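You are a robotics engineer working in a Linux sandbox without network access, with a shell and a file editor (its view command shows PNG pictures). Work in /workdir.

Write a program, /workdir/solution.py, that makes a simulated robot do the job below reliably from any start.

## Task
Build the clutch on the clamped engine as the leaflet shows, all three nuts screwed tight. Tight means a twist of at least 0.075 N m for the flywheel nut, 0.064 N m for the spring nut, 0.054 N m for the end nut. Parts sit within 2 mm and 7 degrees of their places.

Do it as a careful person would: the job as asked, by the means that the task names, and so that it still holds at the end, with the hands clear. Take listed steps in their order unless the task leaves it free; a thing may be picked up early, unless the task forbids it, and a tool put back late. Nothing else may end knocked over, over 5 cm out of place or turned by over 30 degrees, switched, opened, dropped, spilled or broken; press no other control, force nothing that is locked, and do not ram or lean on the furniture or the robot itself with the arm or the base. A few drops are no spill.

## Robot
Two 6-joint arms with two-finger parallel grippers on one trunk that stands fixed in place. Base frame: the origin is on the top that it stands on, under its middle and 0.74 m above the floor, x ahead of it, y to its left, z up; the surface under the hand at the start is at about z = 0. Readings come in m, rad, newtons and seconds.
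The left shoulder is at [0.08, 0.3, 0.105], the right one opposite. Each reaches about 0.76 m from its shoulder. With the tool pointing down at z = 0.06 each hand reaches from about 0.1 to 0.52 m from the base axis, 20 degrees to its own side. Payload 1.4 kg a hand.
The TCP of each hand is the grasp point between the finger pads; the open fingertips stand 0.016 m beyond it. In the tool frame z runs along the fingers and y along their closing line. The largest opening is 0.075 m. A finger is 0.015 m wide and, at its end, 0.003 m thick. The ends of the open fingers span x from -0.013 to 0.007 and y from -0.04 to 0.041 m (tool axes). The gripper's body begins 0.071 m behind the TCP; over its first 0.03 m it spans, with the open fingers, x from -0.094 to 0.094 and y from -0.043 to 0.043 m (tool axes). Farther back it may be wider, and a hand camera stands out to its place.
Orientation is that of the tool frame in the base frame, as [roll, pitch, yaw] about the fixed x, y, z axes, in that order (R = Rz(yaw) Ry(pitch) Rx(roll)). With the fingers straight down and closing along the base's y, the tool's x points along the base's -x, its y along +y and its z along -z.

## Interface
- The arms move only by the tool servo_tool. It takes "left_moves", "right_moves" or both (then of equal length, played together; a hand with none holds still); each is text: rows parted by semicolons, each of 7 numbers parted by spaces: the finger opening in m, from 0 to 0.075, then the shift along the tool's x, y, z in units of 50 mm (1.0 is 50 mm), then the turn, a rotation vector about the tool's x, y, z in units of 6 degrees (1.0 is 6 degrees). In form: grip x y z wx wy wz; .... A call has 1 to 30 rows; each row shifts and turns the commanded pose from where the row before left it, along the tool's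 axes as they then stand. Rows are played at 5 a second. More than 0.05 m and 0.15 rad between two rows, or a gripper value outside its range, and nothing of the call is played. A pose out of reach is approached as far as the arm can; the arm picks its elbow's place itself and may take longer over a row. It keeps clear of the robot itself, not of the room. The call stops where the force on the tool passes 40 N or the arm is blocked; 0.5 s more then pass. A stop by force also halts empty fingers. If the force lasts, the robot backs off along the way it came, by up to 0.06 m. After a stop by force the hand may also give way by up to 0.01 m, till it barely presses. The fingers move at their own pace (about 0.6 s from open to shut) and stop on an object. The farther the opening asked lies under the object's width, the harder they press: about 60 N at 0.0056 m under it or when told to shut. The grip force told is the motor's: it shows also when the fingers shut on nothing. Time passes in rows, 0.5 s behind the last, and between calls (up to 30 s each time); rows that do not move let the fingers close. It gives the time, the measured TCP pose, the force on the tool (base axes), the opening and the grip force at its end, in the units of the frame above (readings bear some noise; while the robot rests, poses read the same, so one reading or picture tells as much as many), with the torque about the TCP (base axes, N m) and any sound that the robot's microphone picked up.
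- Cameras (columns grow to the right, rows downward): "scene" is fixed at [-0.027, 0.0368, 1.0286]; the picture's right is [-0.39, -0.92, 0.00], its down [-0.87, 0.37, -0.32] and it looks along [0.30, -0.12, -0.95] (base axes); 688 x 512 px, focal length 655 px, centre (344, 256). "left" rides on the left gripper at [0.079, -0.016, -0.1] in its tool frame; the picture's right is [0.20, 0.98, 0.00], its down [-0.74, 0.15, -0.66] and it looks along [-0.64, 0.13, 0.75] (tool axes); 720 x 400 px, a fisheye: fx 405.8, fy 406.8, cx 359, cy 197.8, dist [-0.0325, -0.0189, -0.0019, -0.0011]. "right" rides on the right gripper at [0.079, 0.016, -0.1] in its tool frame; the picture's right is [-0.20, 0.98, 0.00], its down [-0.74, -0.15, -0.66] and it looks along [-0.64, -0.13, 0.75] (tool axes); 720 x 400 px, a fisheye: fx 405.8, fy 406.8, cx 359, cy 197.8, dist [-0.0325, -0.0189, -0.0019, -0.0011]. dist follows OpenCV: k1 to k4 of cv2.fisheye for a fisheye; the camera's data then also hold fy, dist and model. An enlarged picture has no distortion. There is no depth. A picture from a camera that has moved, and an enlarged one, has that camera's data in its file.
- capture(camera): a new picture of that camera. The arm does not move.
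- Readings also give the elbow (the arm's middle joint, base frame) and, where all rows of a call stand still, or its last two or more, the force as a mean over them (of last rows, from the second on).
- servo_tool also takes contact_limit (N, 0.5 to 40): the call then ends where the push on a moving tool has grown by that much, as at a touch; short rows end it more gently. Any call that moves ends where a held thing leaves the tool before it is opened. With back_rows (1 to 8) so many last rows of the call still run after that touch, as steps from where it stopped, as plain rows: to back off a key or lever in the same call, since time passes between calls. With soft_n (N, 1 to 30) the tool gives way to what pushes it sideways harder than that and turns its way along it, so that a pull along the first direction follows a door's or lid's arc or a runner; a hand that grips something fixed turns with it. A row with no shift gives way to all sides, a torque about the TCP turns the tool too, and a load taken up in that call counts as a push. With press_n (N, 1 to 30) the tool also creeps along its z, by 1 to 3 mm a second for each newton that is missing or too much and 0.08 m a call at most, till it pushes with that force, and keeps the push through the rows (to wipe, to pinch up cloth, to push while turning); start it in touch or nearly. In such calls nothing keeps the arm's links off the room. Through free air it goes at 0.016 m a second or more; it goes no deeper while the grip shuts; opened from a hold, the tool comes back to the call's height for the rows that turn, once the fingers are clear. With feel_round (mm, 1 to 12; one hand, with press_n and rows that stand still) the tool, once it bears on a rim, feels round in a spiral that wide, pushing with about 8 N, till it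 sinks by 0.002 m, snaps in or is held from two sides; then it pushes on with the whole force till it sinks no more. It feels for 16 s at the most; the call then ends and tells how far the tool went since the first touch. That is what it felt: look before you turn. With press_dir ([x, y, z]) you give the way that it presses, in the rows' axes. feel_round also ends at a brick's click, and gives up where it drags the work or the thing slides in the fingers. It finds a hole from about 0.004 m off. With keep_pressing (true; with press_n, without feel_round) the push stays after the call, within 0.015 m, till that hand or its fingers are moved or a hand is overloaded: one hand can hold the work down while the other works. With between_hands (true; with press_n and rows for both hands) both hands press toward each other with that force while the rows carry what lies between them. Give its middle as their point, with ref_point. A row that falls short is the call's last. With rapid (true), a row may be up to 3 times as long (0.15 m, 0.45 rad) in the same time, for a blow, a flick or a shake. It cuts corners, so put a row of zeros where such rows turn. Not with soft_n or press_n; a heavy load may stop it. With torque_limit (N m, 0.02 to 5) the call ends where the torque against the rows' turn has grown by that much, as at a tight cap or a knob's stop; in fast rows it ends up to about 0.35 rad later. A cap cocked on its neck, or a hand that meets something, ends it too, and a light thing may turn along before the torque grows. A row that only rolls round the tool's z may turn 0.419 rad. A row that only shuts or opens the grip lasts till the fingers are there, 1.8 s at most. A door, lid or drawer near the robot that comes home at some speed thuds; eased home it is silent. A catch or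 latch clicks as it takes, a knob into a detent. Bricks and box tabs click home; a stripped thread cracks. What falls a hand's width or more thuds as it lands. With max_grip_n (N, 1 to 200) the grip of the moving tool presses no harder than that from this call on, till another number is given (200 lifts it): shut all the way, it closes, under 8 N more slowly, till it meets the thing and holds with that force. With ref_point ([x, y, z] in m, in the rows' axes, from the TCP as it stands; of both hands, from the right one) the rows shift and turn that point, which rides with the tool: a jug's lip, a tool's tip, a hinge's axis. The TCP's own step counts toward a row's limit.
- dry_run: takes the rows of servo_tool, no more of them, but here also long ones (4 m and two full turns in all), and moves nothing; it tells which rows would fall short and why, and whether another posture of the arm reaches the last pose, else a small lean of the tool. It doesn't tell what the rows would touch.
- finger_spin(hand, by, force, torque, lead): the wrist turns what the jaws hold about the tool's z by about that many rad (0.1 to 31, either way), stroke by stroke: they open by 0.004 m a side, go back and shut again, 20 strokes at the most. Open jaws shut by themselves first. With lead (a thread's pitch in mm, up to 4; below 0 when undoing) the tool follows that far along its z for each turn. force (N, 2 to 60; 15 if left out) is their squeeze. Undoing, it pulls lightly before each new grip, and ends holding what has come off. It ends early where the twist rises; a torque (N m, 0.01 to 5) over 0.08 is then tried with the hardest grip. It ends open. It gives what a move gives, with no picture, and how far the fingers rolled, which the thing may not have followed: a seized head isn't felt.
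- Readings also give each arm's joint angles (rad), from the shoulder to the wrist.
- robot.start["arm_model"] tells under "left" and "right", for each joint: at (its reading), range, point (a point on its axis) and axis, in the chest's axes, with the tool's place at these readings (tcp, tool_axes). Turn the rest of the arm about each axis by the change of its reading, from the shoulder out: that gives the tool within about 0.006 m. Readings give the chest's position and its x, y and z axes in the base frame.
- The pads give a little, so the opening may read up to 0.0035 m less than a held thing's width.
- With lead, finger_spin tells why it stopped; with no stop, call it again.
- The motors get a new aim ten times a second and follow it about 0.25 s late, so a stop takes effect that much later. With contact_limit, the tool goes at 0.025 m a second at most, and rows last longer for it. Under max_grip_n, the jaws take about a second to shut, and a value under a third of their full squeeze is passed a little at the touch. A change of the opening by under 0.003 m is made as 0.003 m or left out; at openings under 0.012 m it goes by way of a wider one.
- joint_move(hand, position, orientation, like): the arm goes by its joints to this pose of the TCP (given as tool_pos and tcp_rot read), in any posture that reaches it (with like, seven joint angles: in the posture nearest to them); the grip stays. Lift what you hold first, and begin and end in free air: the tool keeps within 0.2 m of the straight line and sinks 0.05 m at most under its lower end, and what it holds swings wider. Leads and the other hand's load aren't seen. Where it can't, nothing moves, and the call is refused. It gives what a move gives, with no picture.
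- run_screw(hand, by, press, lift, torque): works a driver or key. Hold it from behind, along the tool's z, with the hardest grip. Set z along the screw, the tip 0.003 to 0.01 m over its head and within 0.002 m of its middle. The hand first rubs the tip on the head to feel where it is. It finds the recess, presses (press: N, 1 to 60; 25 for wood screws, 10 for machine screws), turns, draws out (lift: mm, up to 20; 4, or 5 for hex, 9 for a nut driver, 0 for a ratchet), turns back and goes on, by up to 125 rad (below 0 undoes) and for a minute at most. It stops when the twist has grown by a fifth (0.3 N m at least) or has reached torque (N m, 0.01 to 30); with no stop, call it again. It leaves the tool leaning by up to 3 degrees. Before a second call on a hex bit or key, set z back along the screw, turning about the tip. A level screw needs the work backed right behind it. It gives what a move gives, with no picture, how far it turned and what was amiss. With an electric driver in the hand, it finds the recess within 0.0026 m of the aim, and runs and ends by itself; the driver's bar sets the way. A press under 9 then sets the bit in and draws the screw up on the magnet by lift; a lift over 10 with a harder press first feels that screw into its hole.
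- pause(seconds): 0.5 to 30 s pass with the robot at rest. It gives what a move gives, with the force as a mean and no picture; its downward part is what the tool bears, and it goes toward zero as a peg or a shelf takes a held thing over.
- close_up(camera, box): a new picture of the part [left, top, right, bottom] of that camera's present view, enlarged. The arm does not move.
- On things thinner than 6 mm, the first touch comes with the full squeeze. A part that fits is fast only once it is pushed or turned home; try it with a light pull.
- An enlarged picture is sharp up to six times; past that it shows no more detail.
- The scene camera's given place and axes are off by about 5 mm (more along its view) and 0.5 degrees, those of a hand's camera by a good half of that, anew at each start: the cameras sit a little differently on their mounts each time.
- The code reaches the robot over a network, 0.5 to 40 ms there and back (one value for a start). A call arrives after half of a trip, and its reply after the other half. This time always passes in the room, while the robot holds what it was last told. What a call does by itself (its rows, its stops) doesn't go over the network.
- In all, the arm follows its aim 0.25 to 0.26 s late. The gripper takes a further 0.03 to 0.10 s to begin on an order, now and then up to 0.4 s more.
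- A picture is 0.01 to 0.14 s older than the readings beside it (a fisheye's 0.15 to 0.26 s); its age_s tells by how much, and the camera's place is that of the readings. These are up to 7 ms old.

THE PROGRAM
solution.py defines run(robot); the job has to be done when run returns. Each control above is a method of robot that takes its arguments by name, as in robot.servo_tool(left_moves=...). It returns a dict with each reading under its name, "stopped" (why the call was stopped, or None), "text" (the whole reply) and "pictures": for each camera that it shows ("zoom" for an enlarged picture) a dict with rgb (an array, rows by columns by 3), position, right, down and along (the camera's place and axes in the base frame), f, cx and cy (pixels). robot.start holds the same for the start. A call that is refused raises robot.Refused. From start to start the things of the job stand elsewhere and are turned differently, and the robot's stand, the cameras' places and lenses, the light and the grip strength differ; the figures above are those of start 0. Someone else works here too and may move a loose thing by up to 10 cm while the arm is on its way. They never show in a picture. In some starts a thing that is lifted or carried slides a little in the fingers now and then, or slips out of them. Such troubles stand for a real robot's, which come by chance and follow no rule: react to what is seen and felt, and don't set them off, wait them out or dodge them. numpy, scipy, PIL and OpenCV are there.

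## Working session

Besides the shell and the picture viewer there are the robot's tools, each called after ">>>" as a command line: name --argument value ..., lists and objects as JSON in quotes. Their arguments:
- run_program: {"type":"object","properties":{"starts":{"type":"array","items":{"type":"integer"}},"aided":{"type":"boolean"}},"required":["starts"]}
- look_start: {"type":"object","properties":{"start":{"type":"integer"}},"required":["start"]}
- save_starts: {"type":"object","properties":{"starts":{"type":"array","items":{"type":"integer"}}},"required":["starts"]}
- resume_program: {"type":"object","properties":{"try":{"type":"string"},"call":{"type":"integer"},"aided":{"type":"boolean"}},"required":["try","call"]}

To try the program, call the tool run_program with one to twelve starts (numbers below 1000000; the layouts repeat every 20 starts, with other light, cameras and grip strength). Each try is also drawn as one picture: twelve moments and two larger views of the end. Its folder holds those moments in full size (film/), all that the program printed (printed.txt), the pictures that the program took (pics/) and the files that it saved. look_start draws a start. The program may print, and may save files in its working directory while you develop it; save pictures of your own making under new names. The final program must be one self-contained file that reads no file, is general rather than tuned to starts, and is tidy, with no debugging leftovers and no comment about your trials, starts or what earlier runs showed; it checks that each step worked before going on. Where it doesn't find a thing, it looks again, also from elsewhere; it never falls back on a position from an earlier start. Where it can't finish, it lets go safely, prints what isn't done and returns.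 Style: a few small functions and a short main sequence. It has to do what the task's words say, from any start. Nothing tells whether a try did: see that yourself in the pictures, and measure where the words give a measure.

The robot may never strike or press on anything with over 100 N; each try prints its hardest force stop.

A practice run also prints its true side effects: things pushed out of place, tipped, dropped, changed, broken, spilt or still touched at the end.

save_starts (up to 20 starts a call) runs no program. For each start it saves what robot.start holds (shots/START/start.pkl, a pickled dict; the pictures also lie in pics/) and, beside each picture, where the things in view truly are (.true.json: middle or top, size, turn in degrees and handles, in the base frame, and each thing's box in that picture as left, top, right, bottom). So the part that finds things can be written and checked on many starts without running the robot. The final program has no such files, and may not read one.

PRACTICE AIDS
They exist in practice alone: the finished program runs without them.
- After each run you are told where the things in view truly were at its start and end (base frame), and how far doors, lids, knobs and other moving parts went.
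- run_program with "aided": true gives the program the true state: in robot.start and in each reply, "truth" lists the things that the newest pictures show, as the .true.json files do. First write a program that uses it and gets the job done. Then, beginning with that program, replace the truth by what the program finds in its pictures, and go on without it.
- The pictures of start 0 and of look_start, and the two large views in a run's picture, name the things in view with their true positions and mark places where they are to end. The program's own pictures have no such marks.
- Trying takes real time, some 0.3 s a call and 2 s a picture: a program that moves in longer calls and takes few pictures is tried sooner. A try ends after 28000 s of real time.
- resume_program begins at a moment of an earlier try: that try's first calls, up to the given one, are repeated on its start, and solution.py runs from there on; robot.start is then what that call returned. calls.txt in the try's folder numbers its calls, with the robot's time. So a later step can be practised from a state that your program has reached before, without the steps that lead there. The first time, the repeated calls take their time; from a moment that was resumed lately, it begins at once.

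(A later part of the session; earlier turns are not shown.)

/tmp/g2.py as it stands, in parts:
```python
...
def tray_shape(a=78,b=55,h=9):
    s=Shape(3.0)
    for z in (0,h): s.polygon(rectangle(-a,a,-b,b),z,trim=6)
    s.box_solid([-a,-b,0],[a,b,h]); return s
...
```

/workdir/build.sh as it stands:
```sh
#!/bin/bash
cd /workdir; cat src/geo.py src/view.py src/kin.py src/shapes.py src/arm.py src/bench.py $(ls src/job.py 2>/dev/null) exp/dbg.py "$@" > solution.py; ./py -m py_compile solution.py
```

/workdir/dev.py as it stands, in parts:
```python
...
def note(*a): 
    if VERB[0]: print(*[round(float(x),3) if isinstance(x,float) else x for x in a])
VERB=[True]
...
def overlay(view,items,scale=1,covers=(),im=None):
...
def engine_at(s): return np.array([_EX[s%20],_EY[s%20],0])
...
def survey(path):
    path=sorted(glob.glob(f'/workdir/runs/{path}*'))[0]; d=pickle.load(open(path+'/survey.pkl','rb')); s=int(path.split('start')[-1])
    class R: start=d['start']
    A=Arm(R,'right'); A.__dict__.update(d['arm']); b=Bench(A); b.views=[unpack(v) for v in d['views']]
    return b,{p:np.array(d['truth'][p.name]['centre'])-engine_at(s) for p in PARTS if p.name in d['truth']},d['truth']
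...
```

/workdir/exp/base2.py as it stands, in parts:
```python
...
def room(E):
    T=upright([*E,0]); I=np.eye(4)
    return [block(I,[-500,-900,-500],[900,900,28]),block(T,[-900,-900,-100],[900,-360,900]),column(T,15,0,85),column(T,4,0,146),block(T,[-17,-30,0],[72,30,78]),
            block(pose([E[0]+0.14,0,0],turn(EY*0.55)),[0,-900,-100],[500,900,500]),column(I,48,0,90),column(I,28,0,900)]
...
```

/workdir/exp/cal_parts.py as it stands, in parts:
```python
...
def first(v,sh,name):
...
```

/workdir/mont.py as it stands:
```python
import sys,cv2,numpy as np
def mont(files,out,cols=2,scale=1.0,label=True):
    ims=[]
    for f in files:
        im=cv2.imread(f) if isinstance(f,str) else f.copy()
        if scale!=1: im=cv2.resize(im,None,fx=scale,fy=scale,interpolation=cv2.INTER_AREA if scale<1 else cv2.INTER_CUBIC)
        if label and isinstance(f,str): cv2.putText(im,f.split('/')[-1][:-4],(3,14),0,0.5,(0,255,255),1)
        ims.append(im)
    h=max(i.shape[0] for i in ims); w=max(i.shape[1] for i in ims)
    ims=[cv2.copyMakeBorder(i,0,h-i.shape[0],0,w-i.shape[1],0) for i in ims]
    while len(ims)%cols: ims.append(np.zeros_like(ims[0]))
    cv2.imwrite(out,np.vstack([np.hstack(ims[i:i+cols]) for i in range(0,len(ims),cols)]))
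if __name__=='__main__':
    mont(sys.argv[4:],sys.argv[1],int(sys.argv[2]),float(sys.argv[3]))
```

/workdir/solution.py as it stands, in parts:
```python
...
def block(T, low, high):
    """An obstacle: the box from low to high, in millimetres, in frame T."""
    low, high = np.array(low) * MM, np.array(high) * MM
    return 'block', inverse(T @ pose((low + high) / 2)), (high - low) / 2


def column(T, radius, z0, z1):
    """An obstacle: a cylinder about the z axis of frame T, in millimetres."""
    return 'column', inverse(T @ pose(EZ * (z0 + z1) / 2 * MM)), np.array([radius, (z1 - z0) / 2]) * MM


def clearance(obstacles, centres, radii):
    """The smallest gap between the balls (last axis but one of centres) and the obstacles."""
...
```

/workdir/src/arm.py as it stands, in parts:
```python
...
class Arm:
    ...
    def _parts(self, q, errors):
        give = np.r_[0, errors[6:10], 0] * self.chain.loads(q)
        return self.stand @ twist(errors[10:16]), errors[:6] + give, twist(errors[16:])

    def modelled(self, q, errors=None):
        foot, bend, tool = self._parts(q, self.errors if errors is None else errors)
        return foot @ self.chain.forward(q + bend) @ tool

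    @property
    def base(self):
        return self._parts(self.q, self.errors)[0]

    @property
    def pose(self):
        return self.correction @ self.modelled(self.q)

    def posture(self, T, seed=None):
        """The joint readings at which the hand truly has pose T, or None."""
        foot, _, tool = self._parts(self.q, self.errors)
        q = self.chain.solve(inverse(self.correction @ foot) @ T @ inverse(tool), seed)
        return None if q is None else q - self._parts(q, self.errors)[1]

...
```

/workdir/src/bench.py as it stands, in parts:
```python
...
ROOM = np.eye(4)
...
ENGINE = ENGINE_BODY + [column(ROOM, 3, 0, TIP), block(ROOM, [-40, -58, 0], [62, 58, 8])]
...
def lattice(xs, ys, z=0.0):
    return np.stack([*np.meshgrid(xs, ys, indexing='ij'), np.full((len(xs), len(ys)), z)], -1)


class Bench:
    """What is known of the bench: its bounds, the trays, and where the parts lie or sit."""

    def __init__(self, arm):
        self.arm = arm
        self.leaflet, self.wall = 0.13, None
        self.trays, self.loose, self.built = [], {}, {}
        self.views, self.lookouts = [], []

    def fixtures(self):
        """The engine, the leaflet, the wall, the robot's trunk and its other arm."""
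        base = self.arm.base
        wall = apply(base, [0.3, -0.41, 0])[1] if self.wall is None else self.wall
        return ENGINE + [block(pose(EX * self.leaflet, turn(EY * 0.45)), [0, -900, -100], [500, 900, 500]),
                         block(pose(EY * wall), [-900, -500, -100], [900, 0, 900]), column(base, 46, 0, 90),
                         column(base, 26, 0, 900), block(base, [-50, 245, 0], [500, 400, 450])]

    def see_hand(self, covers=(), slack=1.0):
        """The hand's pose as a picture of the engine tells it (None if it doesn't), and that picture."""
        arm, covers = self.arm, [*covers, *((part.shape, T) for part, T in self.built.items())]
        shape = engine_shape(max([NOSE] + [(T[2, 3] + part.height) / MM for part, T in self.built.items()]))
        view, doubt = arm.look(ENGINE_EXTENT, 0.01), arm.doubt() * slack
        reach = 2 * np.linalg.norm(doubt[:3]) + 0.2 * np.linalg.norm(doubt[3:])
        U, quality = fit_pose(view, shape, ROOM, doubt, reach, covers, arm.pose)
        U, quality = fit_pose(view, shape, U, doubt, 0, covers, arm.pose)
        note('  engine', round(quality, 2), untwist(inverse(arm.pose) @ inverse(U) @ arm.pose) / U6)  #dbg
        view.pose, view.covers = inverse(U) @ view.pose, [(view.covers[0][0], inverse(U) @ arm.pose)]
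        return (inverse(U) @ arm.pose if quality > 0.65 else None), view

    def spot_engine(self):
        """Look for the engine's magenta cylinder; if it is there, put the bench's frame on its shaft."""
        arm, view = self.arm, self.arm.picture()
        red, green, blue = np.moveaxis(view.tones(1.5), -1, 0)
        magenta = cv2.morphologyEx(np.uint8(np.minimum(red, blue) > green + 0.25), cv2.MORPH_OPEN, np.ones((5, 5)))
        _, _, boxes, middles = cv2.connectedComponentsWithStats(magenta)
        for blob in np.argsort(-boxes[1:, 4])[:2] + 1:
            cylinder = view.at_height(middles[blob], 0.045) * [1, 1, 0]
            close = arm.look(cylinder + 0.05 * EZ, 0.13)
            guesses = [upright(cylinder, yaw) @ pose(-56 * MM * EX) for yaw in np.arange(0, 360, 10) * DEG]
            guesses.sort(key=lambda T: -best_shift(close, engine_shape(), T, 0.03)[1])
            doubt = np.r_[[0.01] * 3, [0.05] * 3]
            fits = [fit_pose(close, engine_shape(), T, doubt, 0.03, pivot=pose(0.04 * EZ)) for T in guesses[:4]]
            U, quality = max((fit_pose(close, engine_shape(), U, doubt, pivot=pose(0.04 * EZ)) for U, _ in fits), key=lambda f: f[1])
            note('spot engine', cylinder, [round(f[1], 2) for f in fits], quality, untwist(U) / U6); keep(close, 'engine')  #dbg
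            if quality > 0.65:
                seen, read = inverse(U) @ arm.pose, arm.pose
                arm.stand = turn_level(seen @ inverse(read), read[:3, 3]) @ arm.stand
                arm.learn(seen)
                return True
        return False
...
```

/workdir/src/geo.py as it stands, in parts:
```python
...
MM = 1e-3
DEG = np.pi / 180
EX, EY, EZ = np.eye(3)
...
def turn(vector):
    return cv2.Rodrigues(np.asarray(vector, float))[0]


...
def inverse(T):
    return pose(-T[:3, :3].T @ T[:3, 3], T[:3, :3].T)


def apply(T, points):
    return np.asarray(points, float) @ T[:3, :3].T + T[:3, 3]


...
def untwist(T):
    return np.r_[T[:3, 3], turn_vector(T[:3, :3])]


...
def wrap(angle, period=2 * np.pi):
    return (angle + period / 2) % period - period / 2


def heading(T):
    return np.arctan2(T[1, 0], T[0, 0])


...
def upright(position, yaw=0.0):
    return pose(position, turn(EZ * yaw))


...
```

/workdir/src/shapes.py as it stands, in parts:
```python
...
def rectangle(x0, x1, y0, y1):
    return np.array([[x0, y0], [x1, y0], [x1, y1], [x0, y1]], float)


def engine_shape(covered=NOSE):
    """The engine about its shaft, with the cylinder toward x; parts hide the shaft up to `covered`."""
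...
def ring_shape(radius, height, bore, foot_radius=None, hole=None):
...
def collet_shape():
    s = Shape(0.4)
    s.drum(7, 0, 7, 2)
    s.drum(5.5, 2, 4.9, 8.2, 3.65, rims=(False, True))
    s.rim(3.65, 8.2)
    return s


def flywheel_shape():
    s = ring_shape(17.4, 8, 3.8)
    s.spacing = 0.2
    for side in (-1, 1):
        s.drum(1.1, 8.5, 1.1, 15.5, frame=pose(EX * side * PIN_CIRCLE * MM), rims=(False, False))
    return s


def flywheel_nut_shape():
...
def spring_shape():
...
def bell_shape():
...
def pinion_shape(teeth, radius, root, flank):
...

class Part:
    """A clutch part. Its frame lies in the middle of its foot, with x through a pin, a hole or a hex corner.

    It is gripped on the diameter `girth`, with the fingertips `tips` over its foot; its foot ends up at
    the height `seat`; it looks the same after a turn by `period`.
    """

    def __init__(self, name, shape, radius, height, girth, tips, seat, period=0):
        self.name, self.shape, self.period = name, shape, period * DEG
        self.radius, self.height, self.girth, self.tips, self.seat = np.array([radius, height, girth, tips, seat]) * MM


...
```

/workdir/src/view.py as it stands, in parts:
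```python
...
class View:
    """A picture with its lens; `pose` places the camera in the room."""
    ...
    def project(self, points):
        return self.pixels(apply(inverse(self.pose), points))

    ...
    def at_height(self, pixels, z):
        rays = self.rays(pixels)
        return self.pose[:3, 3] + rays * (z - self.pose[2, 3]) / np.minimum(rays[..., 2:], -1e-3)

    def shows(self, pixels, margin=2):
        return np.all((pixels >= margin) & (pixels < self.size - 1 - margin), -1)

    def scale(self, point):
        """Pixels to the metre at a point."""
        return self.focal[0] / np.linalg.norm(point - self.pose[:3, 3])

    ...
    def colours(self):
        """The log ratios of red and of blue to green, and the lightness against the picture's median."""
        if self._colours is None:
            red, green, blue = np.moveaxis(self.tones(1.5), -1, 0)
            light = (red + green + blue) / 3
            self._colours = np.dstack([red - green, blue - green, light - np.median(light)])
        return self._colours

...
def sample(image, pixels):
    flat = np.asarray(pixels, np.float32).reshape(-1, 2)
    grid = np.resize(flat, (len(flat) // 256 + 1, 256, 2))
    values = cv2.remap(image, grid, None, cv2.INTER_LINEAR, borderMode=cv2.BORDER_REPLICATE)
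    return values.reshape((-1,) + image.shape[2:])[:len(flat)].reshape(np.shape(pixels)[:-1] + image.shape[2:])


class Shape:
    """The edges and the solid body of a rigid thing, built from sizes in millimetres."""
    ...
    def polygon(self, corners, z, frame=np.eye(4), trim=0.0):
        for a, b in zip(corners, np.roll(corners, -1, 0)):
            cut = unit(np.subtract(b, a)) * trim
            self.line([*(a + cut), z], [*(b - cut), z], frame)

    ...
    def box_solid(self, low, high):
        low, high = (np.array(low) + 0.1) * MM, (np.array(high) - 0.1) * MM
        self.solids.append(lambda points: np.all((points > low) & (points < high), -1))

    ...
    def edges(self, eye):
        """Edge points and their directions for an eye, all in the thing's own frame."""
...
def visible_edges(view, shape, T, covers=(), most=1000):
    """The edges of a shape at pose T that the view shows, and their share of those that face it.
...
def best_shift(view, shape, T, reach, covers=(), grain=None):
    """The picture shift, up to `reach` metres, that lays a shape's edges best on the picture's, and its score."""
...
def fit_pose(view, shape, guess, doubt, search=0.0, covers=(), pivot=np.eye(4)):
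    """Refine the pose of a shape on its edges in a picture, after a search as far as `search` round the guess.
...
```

View /workdir/v/a.png

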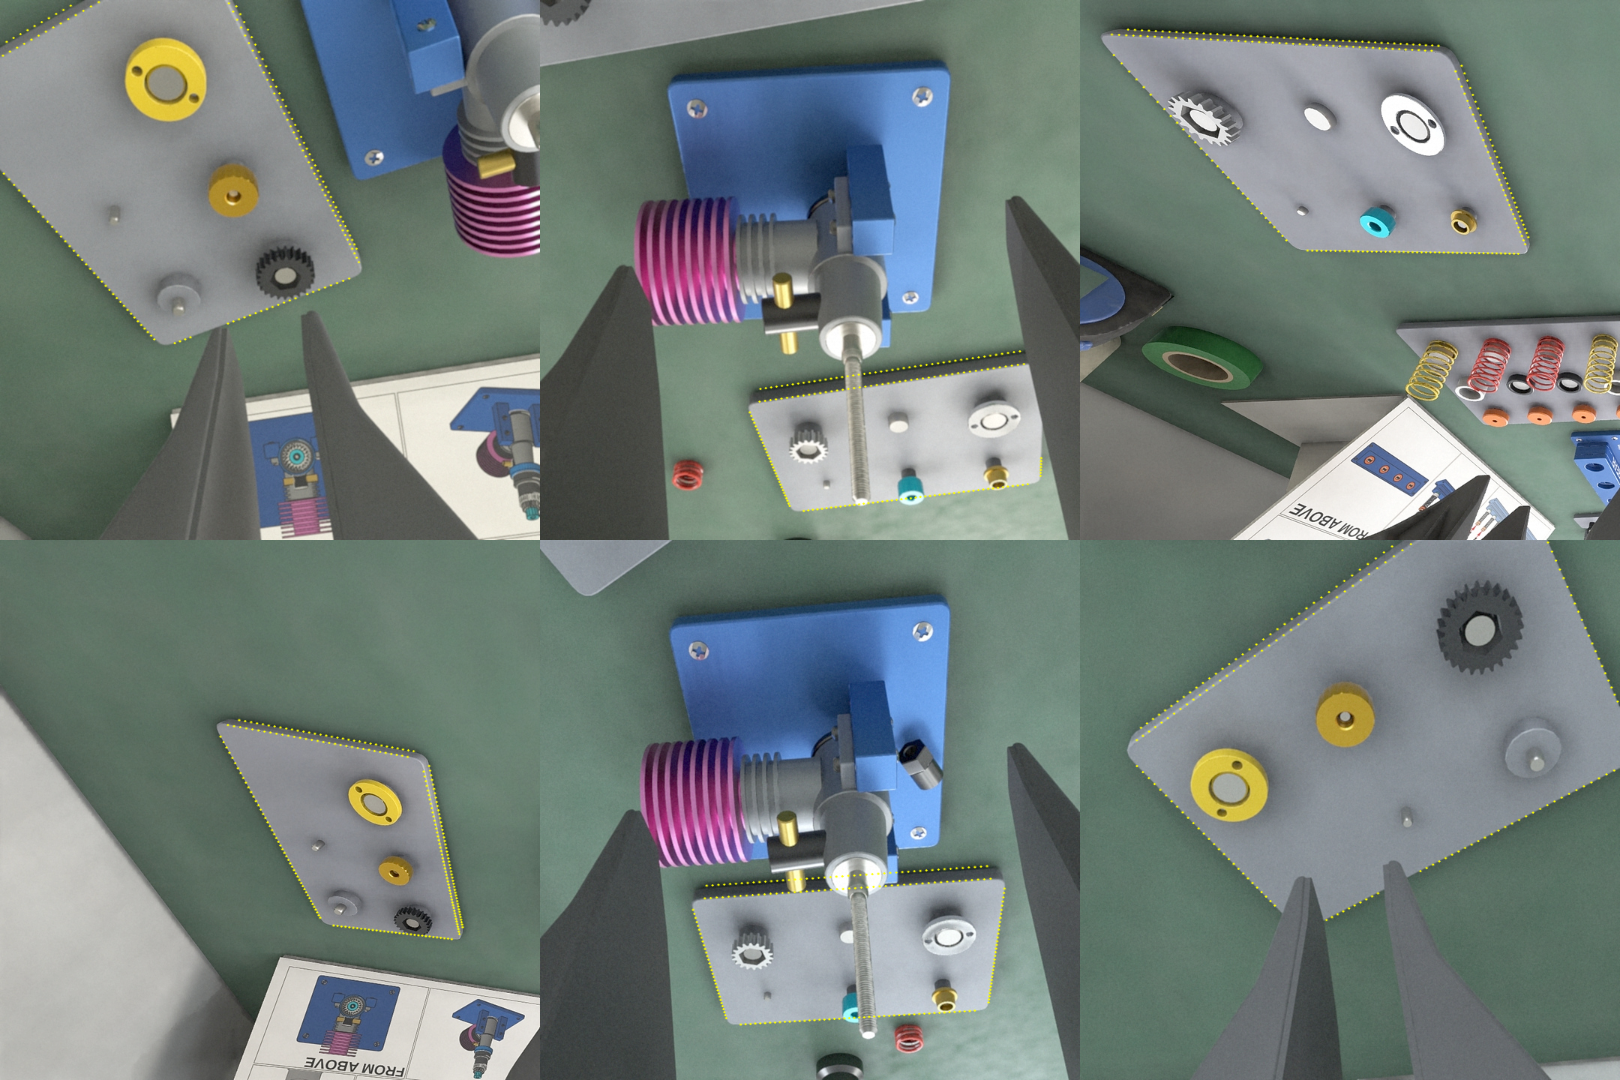

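```bash
cd /workdir && ./py - <<'E'
s=open('src/shapes.py').read()
i=s.index('class Part:')
s=s[:i]+'''def tray_shape():
    s = Shape(3.0)
    for z in (0, 9):
        s.polygon(rectangle(-78, 78, -55, 55), z, trim=6)
    s.box_solid([-78, -55, 0], [78, 55, 9])
    return s


class Part:
    """A clutch part. Its frame lies in the middle of its foot, with x through a pin, a hole or a hex corner.

    `body` lists the radii and tops of drums that hold it; `colour` is as View.colours gives it. It is gripped
    on the diameter `girth`, with the fingertips `tips` over its foot. On the shaft its foot meets another
    part's edge at the height `meets` and ends up at `seat`. It looks the same after a turn by `period`.
    """

    def __init__(self, name, shape, body, colour, girth, tips, seat, meets=0, period=0, outline=None):
        self.name, self.shape, self.outline, self.body = name, shape, outline or shape, body
        self.colour, self.period = np.array(colour), period * DEG
        self.radius, self.height = body[0][0] * MM, body[-1][1] * MM
        self.girth, self.tips, self.seat, self.meets = np.array([girth, tips, seat, meets]) * MM

    def middle(self, T):
        return apply(T, EZ * self.height / 2)

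    def obstacles(self, T):
        return [column(T, radius, 0, top) for radius, top in self.body]


COLLET = Part('brass collet', collet_shape(), [(7, 2), (5.5, 8.2)], (0.1, -0.4, 0), 14, -1, 83.8)
FLYWHEEL = Part('blue flywheel', flywheel_shape(), [(17.5, 8), (11.6, 16)], (-0.82, 0.33, 0.1), 35, 2, 85.9, period=180)
FLYWHEEL_NUT = Part('flywheel nut', flywheel_nut_shape(), [(7, 6.5), (6, 17.5)], (0, -0.02, -0.35), 12, 10, 94, period=60)
PLATE = Part('pressure plate', ring_shape(13.6, 2.6, 7.3, hole=1.84), [(13.6, 2.8)], (0, 0, 0.5), 27, -1, 94, 102, 180)
SHOE = Part('yellow clutch shoe', ring_shape(13.65, 4.6, 7.3, hole=1.77), [(13.7, 4.8)], (0.14, -1.05, 0.3), 27, 0, 97, 102, 180)
SPRING = Part('clutch spring', spring_shape(), [(9, 11)], (0.7, -0.08, -0.2), 18, 2, 102, 112)
SPRING_NUT = Part('spring nut', ring_shape(9.56, 7.85, 3.35, 9.72), [(9.8, 8)], (0.23, -0.93, 0), 19.5, 1, 113)
BELL = Part('two-speed clutch bell', bell_shape(), [(16, 12), (12.6, 28), (6.8, 42)], (-0.04, -0.04, -0.45), 32, 2, 95.6, period=60)
LARGE_PINION = Part('large pinion', pinion_shape(24, 12.67, 10.6, 0.44), [(12.7, 7)], (0, 0, -0.45), 25, 0.5, 123.6, 138, 60,
                    ring_shape(12.3, 7.1, 6.6))
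SMALL_PINION = Part('small pinion', pinion_shape(18, 10.38, 8.46, 0.38), [(10.4, 7)], (0, 0, 0.45), 21, 0.5, 130.6, 138, 60,
                    ring_shape(10, 7.1, 6.6))
END_NUT = Part('end nut', ring_shape(7.04, 9.8, 3.3, 7.28), [(7.4, 10)], (-1, 0.06, 0.1), 14.5, 2, 138.8)
PARTS = [COLLET, FLYWHEEL, FLYWHEEL_NUT, PLATE, SHOE, SPRING, SPRING_NUT, BELL, LARGE_PINION, SMALL_PINION, END_NUT]


'''
open('src/shapes.py','w').write(s)
E
cat > src/find.py <<'E'
# ---------------------------------------------------------------- finding the parts

RESTING = np.r_[4 * MM, 4 * MM, 2 * MM, 0.03, 0.03, 0.1]
PROPPED = np.r_[4 * MM, 4 * MM, 3 * MM, 0.15, 0.15, 0.15]


def likeness(colours, part):
    """How well colours, freed of the camera's cast, agree with the part's."""
    off = (colours - part.colour) / np.r_[[0.06 + 0.3 * np.linalg.norm(part.colour[:2])] * 2, 0.35 if part.colour[0] == 0 else 0.5]
    return np.exp(-0.5 * (off ** 2).sum(-1))


def stances(part, kind):
    """Poses in which a part may rest on the origin: 'standing', 'leaning' on an edge, 'lying' or 'inverted'."""
    if kind == 'standing':
        return [ROOM]
    tilt, step = {'leaning': (17, 45), 'lying': (94, 15), 'inverted': (180, 360)}[kind]
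    tipped = pose(R=turn(EY * tilt * DEG)) @ pose(-EZ * part.height / 2)
    rise = -min(apply(tipped, [radius * MM, 0, z * MM])[2] for radius, top in part.body for z in (0, top))
    return [upright(EZ * rise, yaw * DEG) @ tipped for yaw in range(0, 360, step)]


def moved_in_picture(view, part, T, shift):
    middle = part.middle(T)
    return pose(view.at_height(view.project(middle) + shift, middle[2]) - middle) @ T


def match(view, part, guesses, search, covers, doubt, most=3):
    """The best fit of a part in a picture and its quality; the guesses may be `search` off and turned about its axis."""
    def shifts(shape, poses, reach, grain=None):
        found = [(*best_shift(view, shape, T, reach, covers, grain), T) for T in poses]
        return [moved_in_picture(view, part, T, shift) for shift, _, T in sorted(found, key=lambda f: -f[1])]

    fits, pivot = [], pose(EZ * part.height / 2)
    for T in shifts(part.outline, guesses, search)[:most]:
        turns = [T @ upright(0, yaw) for yaw in np.linspace(0, part.period, 18 if part.period else 1, endpoint=False)]
        for U in shifts(part.shape, turns, 2 * MM, 0.4 * MM)[:2]:
            fits.append(fit_pose(view, part.shape, U, doubt, 0, covers, pivot))
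    return fit_pose(view, part.shape, max(fits, key=lambda fit: fit[1])[0], doubt, 0, covers, pivot)


def colour_of(bench, view, part, T):
    """The likeness of the colours inside a part's outline."""
    points = apply(T, part.outline.edges(apply(inverse(T), view.pose[:3, 3]))[0] * [0.85, 0.85, 0.9])
    return np.percentile(likeness(sample(view.colours(), view.project(points)) - bench.cast, part), 70)


def sightings(bench, part, views):
    """Yield views, and points of support, where a patch has the part's colour and size or a peg may hold it."""
    for view in views:
        like = np.float32(likeness(view.colours()[::4, ::4] - bench.cast, part))
        size = part.radius * view.scale(view.at_height(view.centre, 0.01)) / 4
        patch = cv2.GaussianBlur(like, (0, 0), 0.55 * size) - cv2.GaussianBlur(like, (0, 0), 1.5 * size)
        for pixel in np.argwhere((patch == cv2.dilate(patch, np.ones((15, 15)))) & (patch > 0.06))[:, ::-1] * 4:
            level = bench.support(view.at_height(pixel, part.height / 2 + 5 * MM))
            point = view.at_height(pixel, level + part.height / 2) - EZ * part.height / 2
            if bench.in_work_area(point):
                yield view, point
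        pixels = view.project(bench.pegs() + [0.75 * part.radius, 0, part.height])
        for peg in bench.pegs()[view.shows(pixels, 20) & (sample(like, pixels / 4) > 0.05)]:
            yield view, peg


def search(bench, part, views, kinds):
    """The most likely poses of a part in the views, each with its quality, the best first."""
    covers, rough = [(engine_shape(), ROOM)], []
    taken = [other.middle(T) for other, T in bench.loose.items() if other is not part] + bench.misses.get(part, [])
    for view, point in sightings(bench, part, views):
        if all(np.linalg.norm((point - place)[:2]) > 12 * MM for place in taken):
            guesses = [pose(point) @ T for kind in kinds for T in stances(part, kind)]
            shift, score, T = max(((*best_shift(view, part.outline, T, 9 * MM, covers, 1.2 * MM), T) for T in guesses[::2]), key=lambda f: f[1])
            T = moved_in_picture(view, part, T, shift)
            rough.append((score * np.sqrt(colour_of(bench, view, part, T)), view, guesses))
    found = []
    for score, view, guesses in sorted(rough, key=lambda r: -r[0])[:6]:
        T, quality = match(view, part, guesses, 9 * MM, covers, RESTING if kinds == ['standing'] else PROPPED)
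        found.append((T, quality, score, view))
    return found
E
./py - <<'E'
s=open('/workdir/src/bench.py').read()
s=s.replace('''class Bench:
    """What''','''CELL = 2 * MM
GROUND = lattice(np.arange(-0.3, 0.32, CELL), np.arange(-0.42, 0.42, CELL))
TRAY, LEAFLET, ENGINE_PLATE = np.array([[78, 55], [60, 213], [51, 58]]) * MM
MAT_COLOUR = np.array([-0.17, -0.13])


def within(T, half, points):
    """Whether the points lie over the rectangle with these half sizes about pose T."""
    return np.all(np.abs(apply(inverse(T), points)[..., :2]) < half, -1)


def footprint(ground, half):
    """The pose and score of the rectangle with these half sizes that best marks off a thing from the mat."""
    steps = np.arange(-125, 126) * CELL
    best = 0.0, ROOM
    for yaw in np.arange(-45, 46, 1.5) * DEG:
        beyond = (np.abs(lattice(steps, steps) @ turn(EZ * yaw))[..., :2] - half).max(-1)
        kernel = np.float32(-np.sign(beyond) * (np.abs(beyond) < 10 * MM))
        score = cv2.filter2D(ground, -1, kernel / np.abs(kernel).sum(), borderType=cv2.BORDER_CONSTANT)
        if score.max() > best[0]:
            best = score.max(), upright(GROUND.reshape(-1, 3)[score.argmax()], yaw)
    return best[::-1]


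class Bench:
    """What''')
s=s.replace('''        self.leaflet, self.wall = 0.13, None
        self.trays, self.loose, self.built = [], {}, {}
        self.views, self.lookouts = [], []
''','''        self.leaflet, self.sides, self.cast = None, None, np.zeros(3)
        self.trays, self.loose, self.built, self.misses = [], {}, {}, {}
        self.views, self.lookouts = [], []
''')
i=s.index('    def fixtures(self):'); j=s.index('    def see_hand(')
s=s[:i]+'''    def fixtures(self):
        """The engine, the leaflet, the wall, the things left of the mat, the robot's trunk and its other arm."""
        base = self.arm.base
        wall, left = self.sides or (apply(base, [0.3, -0.41, 0])[1], 0.5)
        foot, half = (pose(EX * 0.13), 900) if self.leaflet is None else (self.leaflet @ pose(-EX * LEAFLET[0]), 220)
        return ENGINE + [block(foot @ pose(R=turn(EY * 0.45)), [-3, -half, -100], [500, half, 500]),
                         block(pose(EY * wall), [-900, -500, -100], [900, 0, 900]),
                         block(pose(EY * left), [-900, 0, -100], [900, 500, 60]), column(base, 46, 0, 90),
                         column(base, 26, 0, 900), block(base, [-50, 245, 0], [500, 400, 450])]

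    def pegs(self):
        places = lattice([-0.05, 0, 0.05], [-0.0265, 0.0265], 0.017).reshape(-1, 3)
        return np.reshape([apply(T, places) for T in self.trays], (-1, 3))

    def support(self, point):
        """The height of the mat, the tray or the engine's plate under a point."""
        if within(pose(EX * 11 * MM), ENGINE_PLATE, point):
            return 8 * MM
        return 9 * MM * any(within(T, TRAY, point) for T in self.trays)

    def in_work_area(self, point):
        x, y, _ = apply(inverse(self.arm.base), point)
        return 0.03 < x < 0.62 and clearance(self.fixtures(), point[None] + 10 * MM * EZ, 0) > -2 * MM

    def chart(self):
        """Find the trays, the leaflet and the sides of the mat from where the pictures show bare mat."""
        seen = [(view.shows(pixels), sample(view.colours(), pixels)[..., :2])
                for view in self.views for pixels in [view.project(GROUND)]]
        hues = np.concatenate([hue[shown] for shown, hue in seen])
        mat = np.median(hues[(hues.max(1) < -0.04) & (hues.min(1) > -0.35)], 0)
        bare = np.any([shown & (np.linalg.norm(hue - mat, axis=-1) < 0.08) for shown, hue in seen], 0)
        ground = np.float32(np.any([shown for shown, _ in seen], 0) - 2.0 * bare)
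        ground[within(pose(EX * 11 * MM), ENGINE_PLATE + 4 * MM, GROUND)] = 0
        self.cast, self.trays = np.r_[mat - MAT_COLOUR, 0], []
        across = GROUND[0, bare[np.abs(GROUND[:, 0, 0] - 0.025) < 0.075].mean(0) > 0.15, 1]
        self.sides = across.min() + 5 * MM, across.max()
        leaflet, score = footprint(ground * (GROUND[..., 0] > 0.1), LEAFLET)
        self.leaflet = leaflet if score > 0.25 else None
        for _ in range(2):
            tray, score = footprint(ground, TRAY)
            if score > 0.4:
                ground[within(tray, TRAY + 4 * MM, GROUND)] = 0
                self.trays.append(self.measure_tray(tray))
        note('chart', self.cast, self.sides, untwist(leaflet) / U6, *(untwist(T) / U6 for T in self.trays))  #dbg

    def measure_tray(self, guess):
        shape, doubt = tray_shape(), np.r_[5 * MM, 5 * MM, 2 * MM, 0.01, 0.01, 0.03]
        views = sorted(self.views, key=lambda view: -visible_edges(view, shape, guess)[2] * view.scale(guess[:3, 3]))
        fits = [fit_pose(view, shape, guess, doubt, 14 * MM) for view in views[:3]]
        x, y, yaw = np.median([[*T[:2, 3], heading(T)] for T, quality in fits if quality > 0.6] or [[*guess[:2, 3], heading(guess)]], 0)
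        return upright([x, y, 0], yaw)

'''+s[j:]
open('/workdir/src/bench.py','w').write(s)
s=open('/workdir/src/arm.py').read()
s=s.replace('''    @property
    def base(self):
        return self._parts(self.q, self.errors)[0]
''','''    @property
    def base(self):
        """The robot's base frame in the room."""
        foot = self._parts(self.q, self.errors)[0]
        return pose(self.modelled(self.chain.rest)[:3, 3] - apply(foot, self.chain.tool[:3, 3])) @ foot
''')
open('/workdir/src/arm.py','w').write(s)
E
sed -i 's#src/bench.py \$(ls#src/bench.py src/find.py $(ls#' build.sh
cat > /tmp/f.py <<'E'
from dev import *
VERB[0]=False
for run in sys.argv[1:]:
    b,C,T=survey(run); t=time.time(); b.chart(); print(run,len(b.trays),round(time.time()-t,1),apply(inverse(b.arm.base),np.zeros(3))*1000,engine_at(int(run.split('start')[1]))*1000)
    for p in PARTS:
        t=time.time(); n=len(list(sightings(b,p,b.views)))
        F=search(b,p,b.views,['lying'] if p is FLYWHEEL_NUT else ['standing'])
        print(f'  {p.name[-12:]:12s} n={n:3d} {time.time()-t:.1f}s',*[f"({np.linalg.norm((p.middle(U)-C[p])[:2])*1000:.0f} q{q:.2f} s{s:.2f}"+(f" y{wrap(heading(U)-T[p.name]['yaw']*DEG,p.period)/DEG:.0f})" if p.period else ')') for U,q,s,v in F])
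E
./py /tmp/f.py 024_start15 024_start8 > /tmp/o1 & ./py /tmp/f.py 024_start16 024_start19 > /tmp/o2; wait; cat /tmp/o1 /tmp/o2
```

```text
024_start15 2 3.5 [ 332.11 -129.78    3.04] [ 335.5 -131.     0. ]
  brass collet n= 80 1.9s (2 q0.86 s0.45) (3 q0.85 s0.44) (3 q0.85 s0.43) (16 q0.85 s0.41) (297 q0.55 s0.38) (13 q0.80 s0.37)
  lue flywheel n= 63 2.4s (1 q0.88 s0.59 y-1) (2 q0.88 s0.42 y-0) (7 q0.31 s0.35 y58) (3 q0.99 s0.31 y-1) (0 q0.88 s0.30 y-1) (8 q0.29 s0.29 y-54)
  flywheel nut n=396 16.4s (127 q0.00 s0.47 y6) (71 q0.65 s0.47 y19) (117 q0.15 s0.47 y20) (120 q0.68 s0.46 y-11) (153 q0.76 s0.44 y-7) (305 q0.00 s0.43 y7)
  essure plate n=222 3.0s (1 q0.93 s0.62 y0) (2 q0.90 s0.48 y-1) (321 q0.40 s0.35 y-24) (278 q0.59 s0.33 y-1) (1 q0.81 s0.32 y2) (209 q0.50 s0.32 y23)
   clutch shoe n= 38 1.7s (1 q0.98 s0.81 y0) (3 q0.93 s0.81 y0) (2 q0.97 s0.77 y-0) (3 q0.93 s0.76 y-0) (3 q0.93 s0.75 y-0) (2 q0.97 s0.75 y-0)
  lutch spring n= 18 1.4s (1 q0.99 s0.71) (2 q1.00 s0.68) (1 q0.91 s0.60) (4 q0.89 s0.55) (2 q0.70 s0.55) (1 q0.72 s0.33)
  spring nut   n= 47 0.8s (6 q0.84 s0.77) (7 q0.85 s0.75) (7 q0.84 s0.73) (7 q0.83 s0.73) (14 q0.89 s0.71) (12 q0.90 s0.69)
   clutch bell n=280 3.6s (1 q0.85 s0.38 y3) (1 q0.80 s0.35 y-2) (7 q0.94 s0.30 y-10) (391 q0.32 s0.26 y-7) (373 q0.36 s0.24 y-30) (392 q0.38 s0.24 y2)
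  large pinion n=195 2.2s (6 q0.90 s0.71 y15) (3 q0.90 s0.67 y0) (3 q0.93 s0.66 y0) (3 q0.93 s0.62 y-0) (9 q0.92 s0.61 y0) (4 q0.92 s0.59 y-0)
  small pinion n=262 2.8s (6 q0.85 s0.54 y-1) (3 q0.99 s0.48 y-0) (4 q0.71 s0.47 y-9) (97 q0.49 s0.44 y11) (3 q0.99 s0.43 y0) (6 q0.91 s0.41 y-1)
  end nut      n= 23 0.7s (8 q0.87 s0.68) (6 q0.87 s0.67) (7 q0.84 s0.52) (3 q0.83 s0.50) (11 q0.81 s0.47) (7 q0.94 s0.31)
024_start8 2 3.2 [331.04 -79.65   2.36] [335.5 -81.    0. ]
  brass collet n= 76 1.4s (7 q0.82 s0.54) (12 q0.84 s0.53) (11 q0.73 s0.51) (4 q0.80 s0.50) (6 q0.81 s0.48) (6 q0.73 s0.46)
  lue flywheel n= 69 3.0s (2 q0.93 s0.60 y1) (2 q0.88 s0.56 y0) (2 q0.89 s0.41 y0) (2 q0.92 s0.40 y0) (1 q0.94 s0.38 y1) (116 q0.30 s0.24 y-43)
  flywheel nut n=396 18.2s (143 q0.93 s0.55 y26) (103 q0.01 s0.45 y-28) (260 q0.47 s0.44 y11) (185 q0.79 s0.42 y11) (282 q0.70 s0.42 y12) (188 q0.00 s0.42 y17)
  essure plate n=221 3.1s (3 q0.94 s0.66 y-0) (3 q0.94 s0.63 y-1) (4 q0.91 s0.58 y-0) (7 q0.92 s0.58 y-1) (6 q0.92 s0.56 y-1) (6 q0.90 s0.49 y1)
   clutch shoe n= 32 1.5s (4 q0.94 s0.77 y-0) (2 q0.94 s0.72 y0) (4 q0.95 s0.70 y0) (2 q0.95 s0.69 y1) (4 q0.95 s0.69 y0) (2 q0.94 s0.67 y0)
  lutch spring n= 11 1.3s (2 q0.97 s0.47) (2 q0.78 s0.36) (2 q0.59 s0.29) (24 q0.38 s0.10) (15 q0.74 s0.10) (20 q0.55 s0.08)
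  spring nut   n= 37 0.8s (7 q0.89 s0.72) (6 q0.88 s0.71) (8 q0.90 s0.65) (11 q0.92 s0.64) (6 q0.86 s0.61) (45 q0.61 s0.48)
   clutch bell n=300 4.2s (229 q0.46 s0.28 y21) (236 q0.36 s0.23 y22) (6 q0.36 s0.23 y-5) (66 q0.39 s0.22 y11) (16 q0.37 s0.21 y4) (129 q0.44 s0.20 y-6)
  large pinion n=235 2.5s (11 q0.94 s0.69 y0) (3 q0.94 s0.68 y0) (4 q0.92 s0.58 y-0) (3 q0.95 s0.49 y0) (8 q0.92 s0.46 y-0) (51 q0.34 s0.41 y-21)
  small pinion n=276 2.9s (10 q0.89 s0.58 y-1) (6 q0.76 s0.58 y8) (3 q0.73 s0.58 y6) (1 q0.71 s0.58 y7) (4 q0.87 s0.56 y-0) (3 q0.86 s0.56 y-0)
  end nut      n= 21 0.6s (10 q0.93 s0.63) (14 q0.92 s0.61) (7 q0.94 s0.61) (9 q0.94 s0.60) (13 q0.95 s0.58) (8 q0.93 s0.55)
024_start16 2 3.9 [ 332.22 -179.89    1.84] [ 335.5 -181.     0. ]
  brass collet n= 70 1.8s (14 q0.85 s0.52) (3 q0.90 s0.51) (7 q0.85 s0.50) (6 q0.83 s0.48) (8 q0.82 s0.48) (4 q0.86 s0.43)
  lue flywheel n= 53 2.7s (2 q0.85 s0.56 y-14) (4 q0.98 s0.52 y-0) (5 q0.93 s0.48 y0) (4 q0.66 s0.35 y3) (6 q0.55 s0.34 y2) (2 q0.87 s0.24 y0)
  flywheel nut n=375 15.9s (309 q0.41 s0.48 y2) (327 q0.78 s0.45 y-24) (268 q0.01 s0.45 y8) (202 q0.03 s0.44 y16) (253 q0.71 s0.42 y19) (157 q0.00 s0.42 y-5)
  essure plate n=201 2.8s (5 q0.99 s0.68 y-1) (3 q0.95 s0.66 y-0) (3 q0.92 s0.65 y-0) (5 q0.93 s0.64 y-1) (5 q0.99 s0.63 y-0) (5 q0.93 s0.61 y-1)
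   clutch shoe n= 28 1.5s (1 q0.98 s0.74 y1) (3 q0.93 s0.71 y-0) (2 q0.97 s0.68 y-0) (4 q0.94 s0.67 y-0) (1 q0.98 s0.64 y0) (1 q0.85 s0.60 y1)
  lutch spring n= 19 1.5s (2 q0.94 s0.65) (2 q0.98 s0.62) (3 q0.96 s0.47) (3 q0.96 s0.45) (2 q0.95 s0.33) (2 q0.88 s0.26)
  spring nut   n= 38 0.8s (11 q0.93 s0.75) (10 q0.92 s0.74) (9 q0.91 s0.72) (8 q0.92 s0.72) (8 q0.93 s0.70) (11 q0.95 s0.69)
   clutch bell n=277 3.6s (2 q0.89 s0.39 y-0) (3 q0.92 s0.27 y-0) (435 q0.42 s0.25 y-13) (432 q0.43 s0.24 y-11) (414 q0.33 s0.23 y29) (287 q0.37 s0.20 y-5)
  large pinion n=212 2.7s (3 q0.92 s0.70 y-1) (0 q0.94 s0.67 y-0) (9 q0.94 s0.66 y-0) (2 q0.95 s0.66 y-0) (9 q0.94 s0.66 y-0) (10 q0.93 s0.49 y-1)
  small pinion n=256 2.9s (4 q0.82 s0.59 y-7) (99 q0.58 s0.56 y-3) (5 q0.75 s0.56 y25) (11 q0.98 s0.54 y-1) (2 q0.87 s0.53 y-0) (102 q0.61 s0.52 y-8)
  end nut      n= 31 0.8s (9 q0.96 s0.64) (7 q0.96 s0.63) (14 q0.95 s0.62) (7 q0.95 s0.62) (7 q0.96 s0.62) (11 q0.95 s0.62)
024_start19 2 3.2 [281.53 -80.49   2.25] [285.5 -81.    0. ]
  brass collet n= 80 1.9s (3 q0.90 s0.53) (2 q0.90 s0.52) (5 q0.85 s0.44) (2 q0.86 s0.44) (6 q0.85 s0.44) (1 q0.86 s0.44)
  lue flywheel n= 63 2.3s (2 q0.92 s0.59 y1) (2 q0.92 s0.50 y-1) (2 q0.86 s0.34 y11) (1 q0.90 s0.33 y-1) (8 q0.28 s0.30 y-70) (2 q0.91 s0.26 y-0)
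  flywheel nut n=433 19.0s (142 q0.01 s0.46 y-23) (121 q0.35 s0.45 y-5) (220 q0.73 s0.44 y-27) (295 q0.52 s0.44 y-6) (185 q0.70 s0.44 y-4) (154 q0.22 s0.43 y-14)
  essure plate n=247 3.1s (3 q0.93 s0.67 y0) (5 q0.95 s0.61 y-0) (1 q0.95 s0.56 y0) (2 q0.89 s0.47 y-0) (6 q0.95 s0.39 y-0) (113 q0.48 s0.39 y55)
   clutch shoe n= 30 1.6s (2 q0.96 s0.81 y-0) (2 q0.96 s0.81 y-0) (2 q0.92 s0.75 y-0) (2 q0.94 s0.74 y1) (1 q0.94 s0.74 y1) (1 q0.94 s0.73 y1)
  lutch spring n= 21 1.5s (1 q1.00 s0.77) (1 q1.00 s0.73) (2 q0.98 s0.68) (1 q0.92 s0.62) (1 q0.85 s0.61) (4 q0.83 s0.59)
  spring nut   n= 42 0.9s (5 q0.74 s0.72) (15 q0.92 s0.69) (11 q0.93 s0.68) (12 q0.92 s0.66) (10 q0.90 s0.65) (6 q0.88 s0.64)
   clutch bell n=346 4.2s (4 q0.86 s0.27 y-2) (5 q0.60 s0.27 y18) (154 q0.31 s0.22 y25) (29 q0.36 s0.22 y10) (19 q0.42 s0.22 y20) (154 q0.19 s0.22 y14)
  large pinion n=243 2.2s (3 q0.81 s0.68 y0) (3 q0.81 s0.68 y-0) (12 q0.84 s0.67 y15) (14 q0.83 s0.65 y-0) (4 q0.90 s0.58 y-1) (4 q0.93 s0.58 y-0)
  small pinion n=295 3.1s (5 q0.96 s0.60 y-0) (7 q0.89 s0.57 y0) (2 q0.90 s0.57 y0) (9 q0.96 s0.55 y-0) (10 q0.71 s0.53 y7) (1 q0.88 s0.52 y0)
  end nut      n= 28 0.6s (1 q0.84 s0.72) (1 q0.84 s0.68) (8 q0.93 s0.65) (8 q0.90 s0.65) (4 q0.82 s0.65) (3 q0.84 s0.65)
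```

```bash
cd /workdir && cat > /tmp/f2.py <<'E'
from dev import *
VERB[0]=False
ims=[]
def crop(v,p,U,txt):
    im=overlay(v,[(p.shape,U)]); c=v.project(p.middle(U)); r=int(0.03*v.scale(U[:3,3])); 
    im=cv2.resize(cv2.getRectSubPix(im,(2*r,2*r),tuple(map(float,c))),(200,200)); cv2.putText(im,txt,(3,14),0,0.5,(0,255,255),1); return im
for run in sys.argv[1:]:
    b,C,T=survey(run); b.chart(); p=FLYWHEEL_NUT
    for U,q,s,v in search(b,p,b.views,['lying']): ims.append(crop(v,p,U,f'{q:.2f} {s:.2f}'))
    R=[]
    for v in b.views:
        if v.shows(v.project(C[p]),10):
            pt=C[p]*[1,1,0]+EZ*b.support(C[p]); G=[pose(pt)@S for S in stances(p,'lying')]; cov=[(engine_shape(),ROOM)]
            s=max(best_shift(v,p.outline,g,9*MM,cov,1.2*MM)[1] for g in G[::2]); U,q=match(v,p,G,9*MM,cov,PROPPED); R.append((s,crop(v,p,U,f'T {q:.2f} {s:.2f} c{colour_of(b,v,p,U):.2f}')))
    R.sort(key=lambda r:-r[0]); ims+=([r[1] for r in R]+[ims[0]*0]*3)[:3]
mont(ims,'v/a.png',9)
E
./py /tmp/f2.py 024_start15 024_start8 024_start16 024_start19 024_start12
```

```text
(no output)
```

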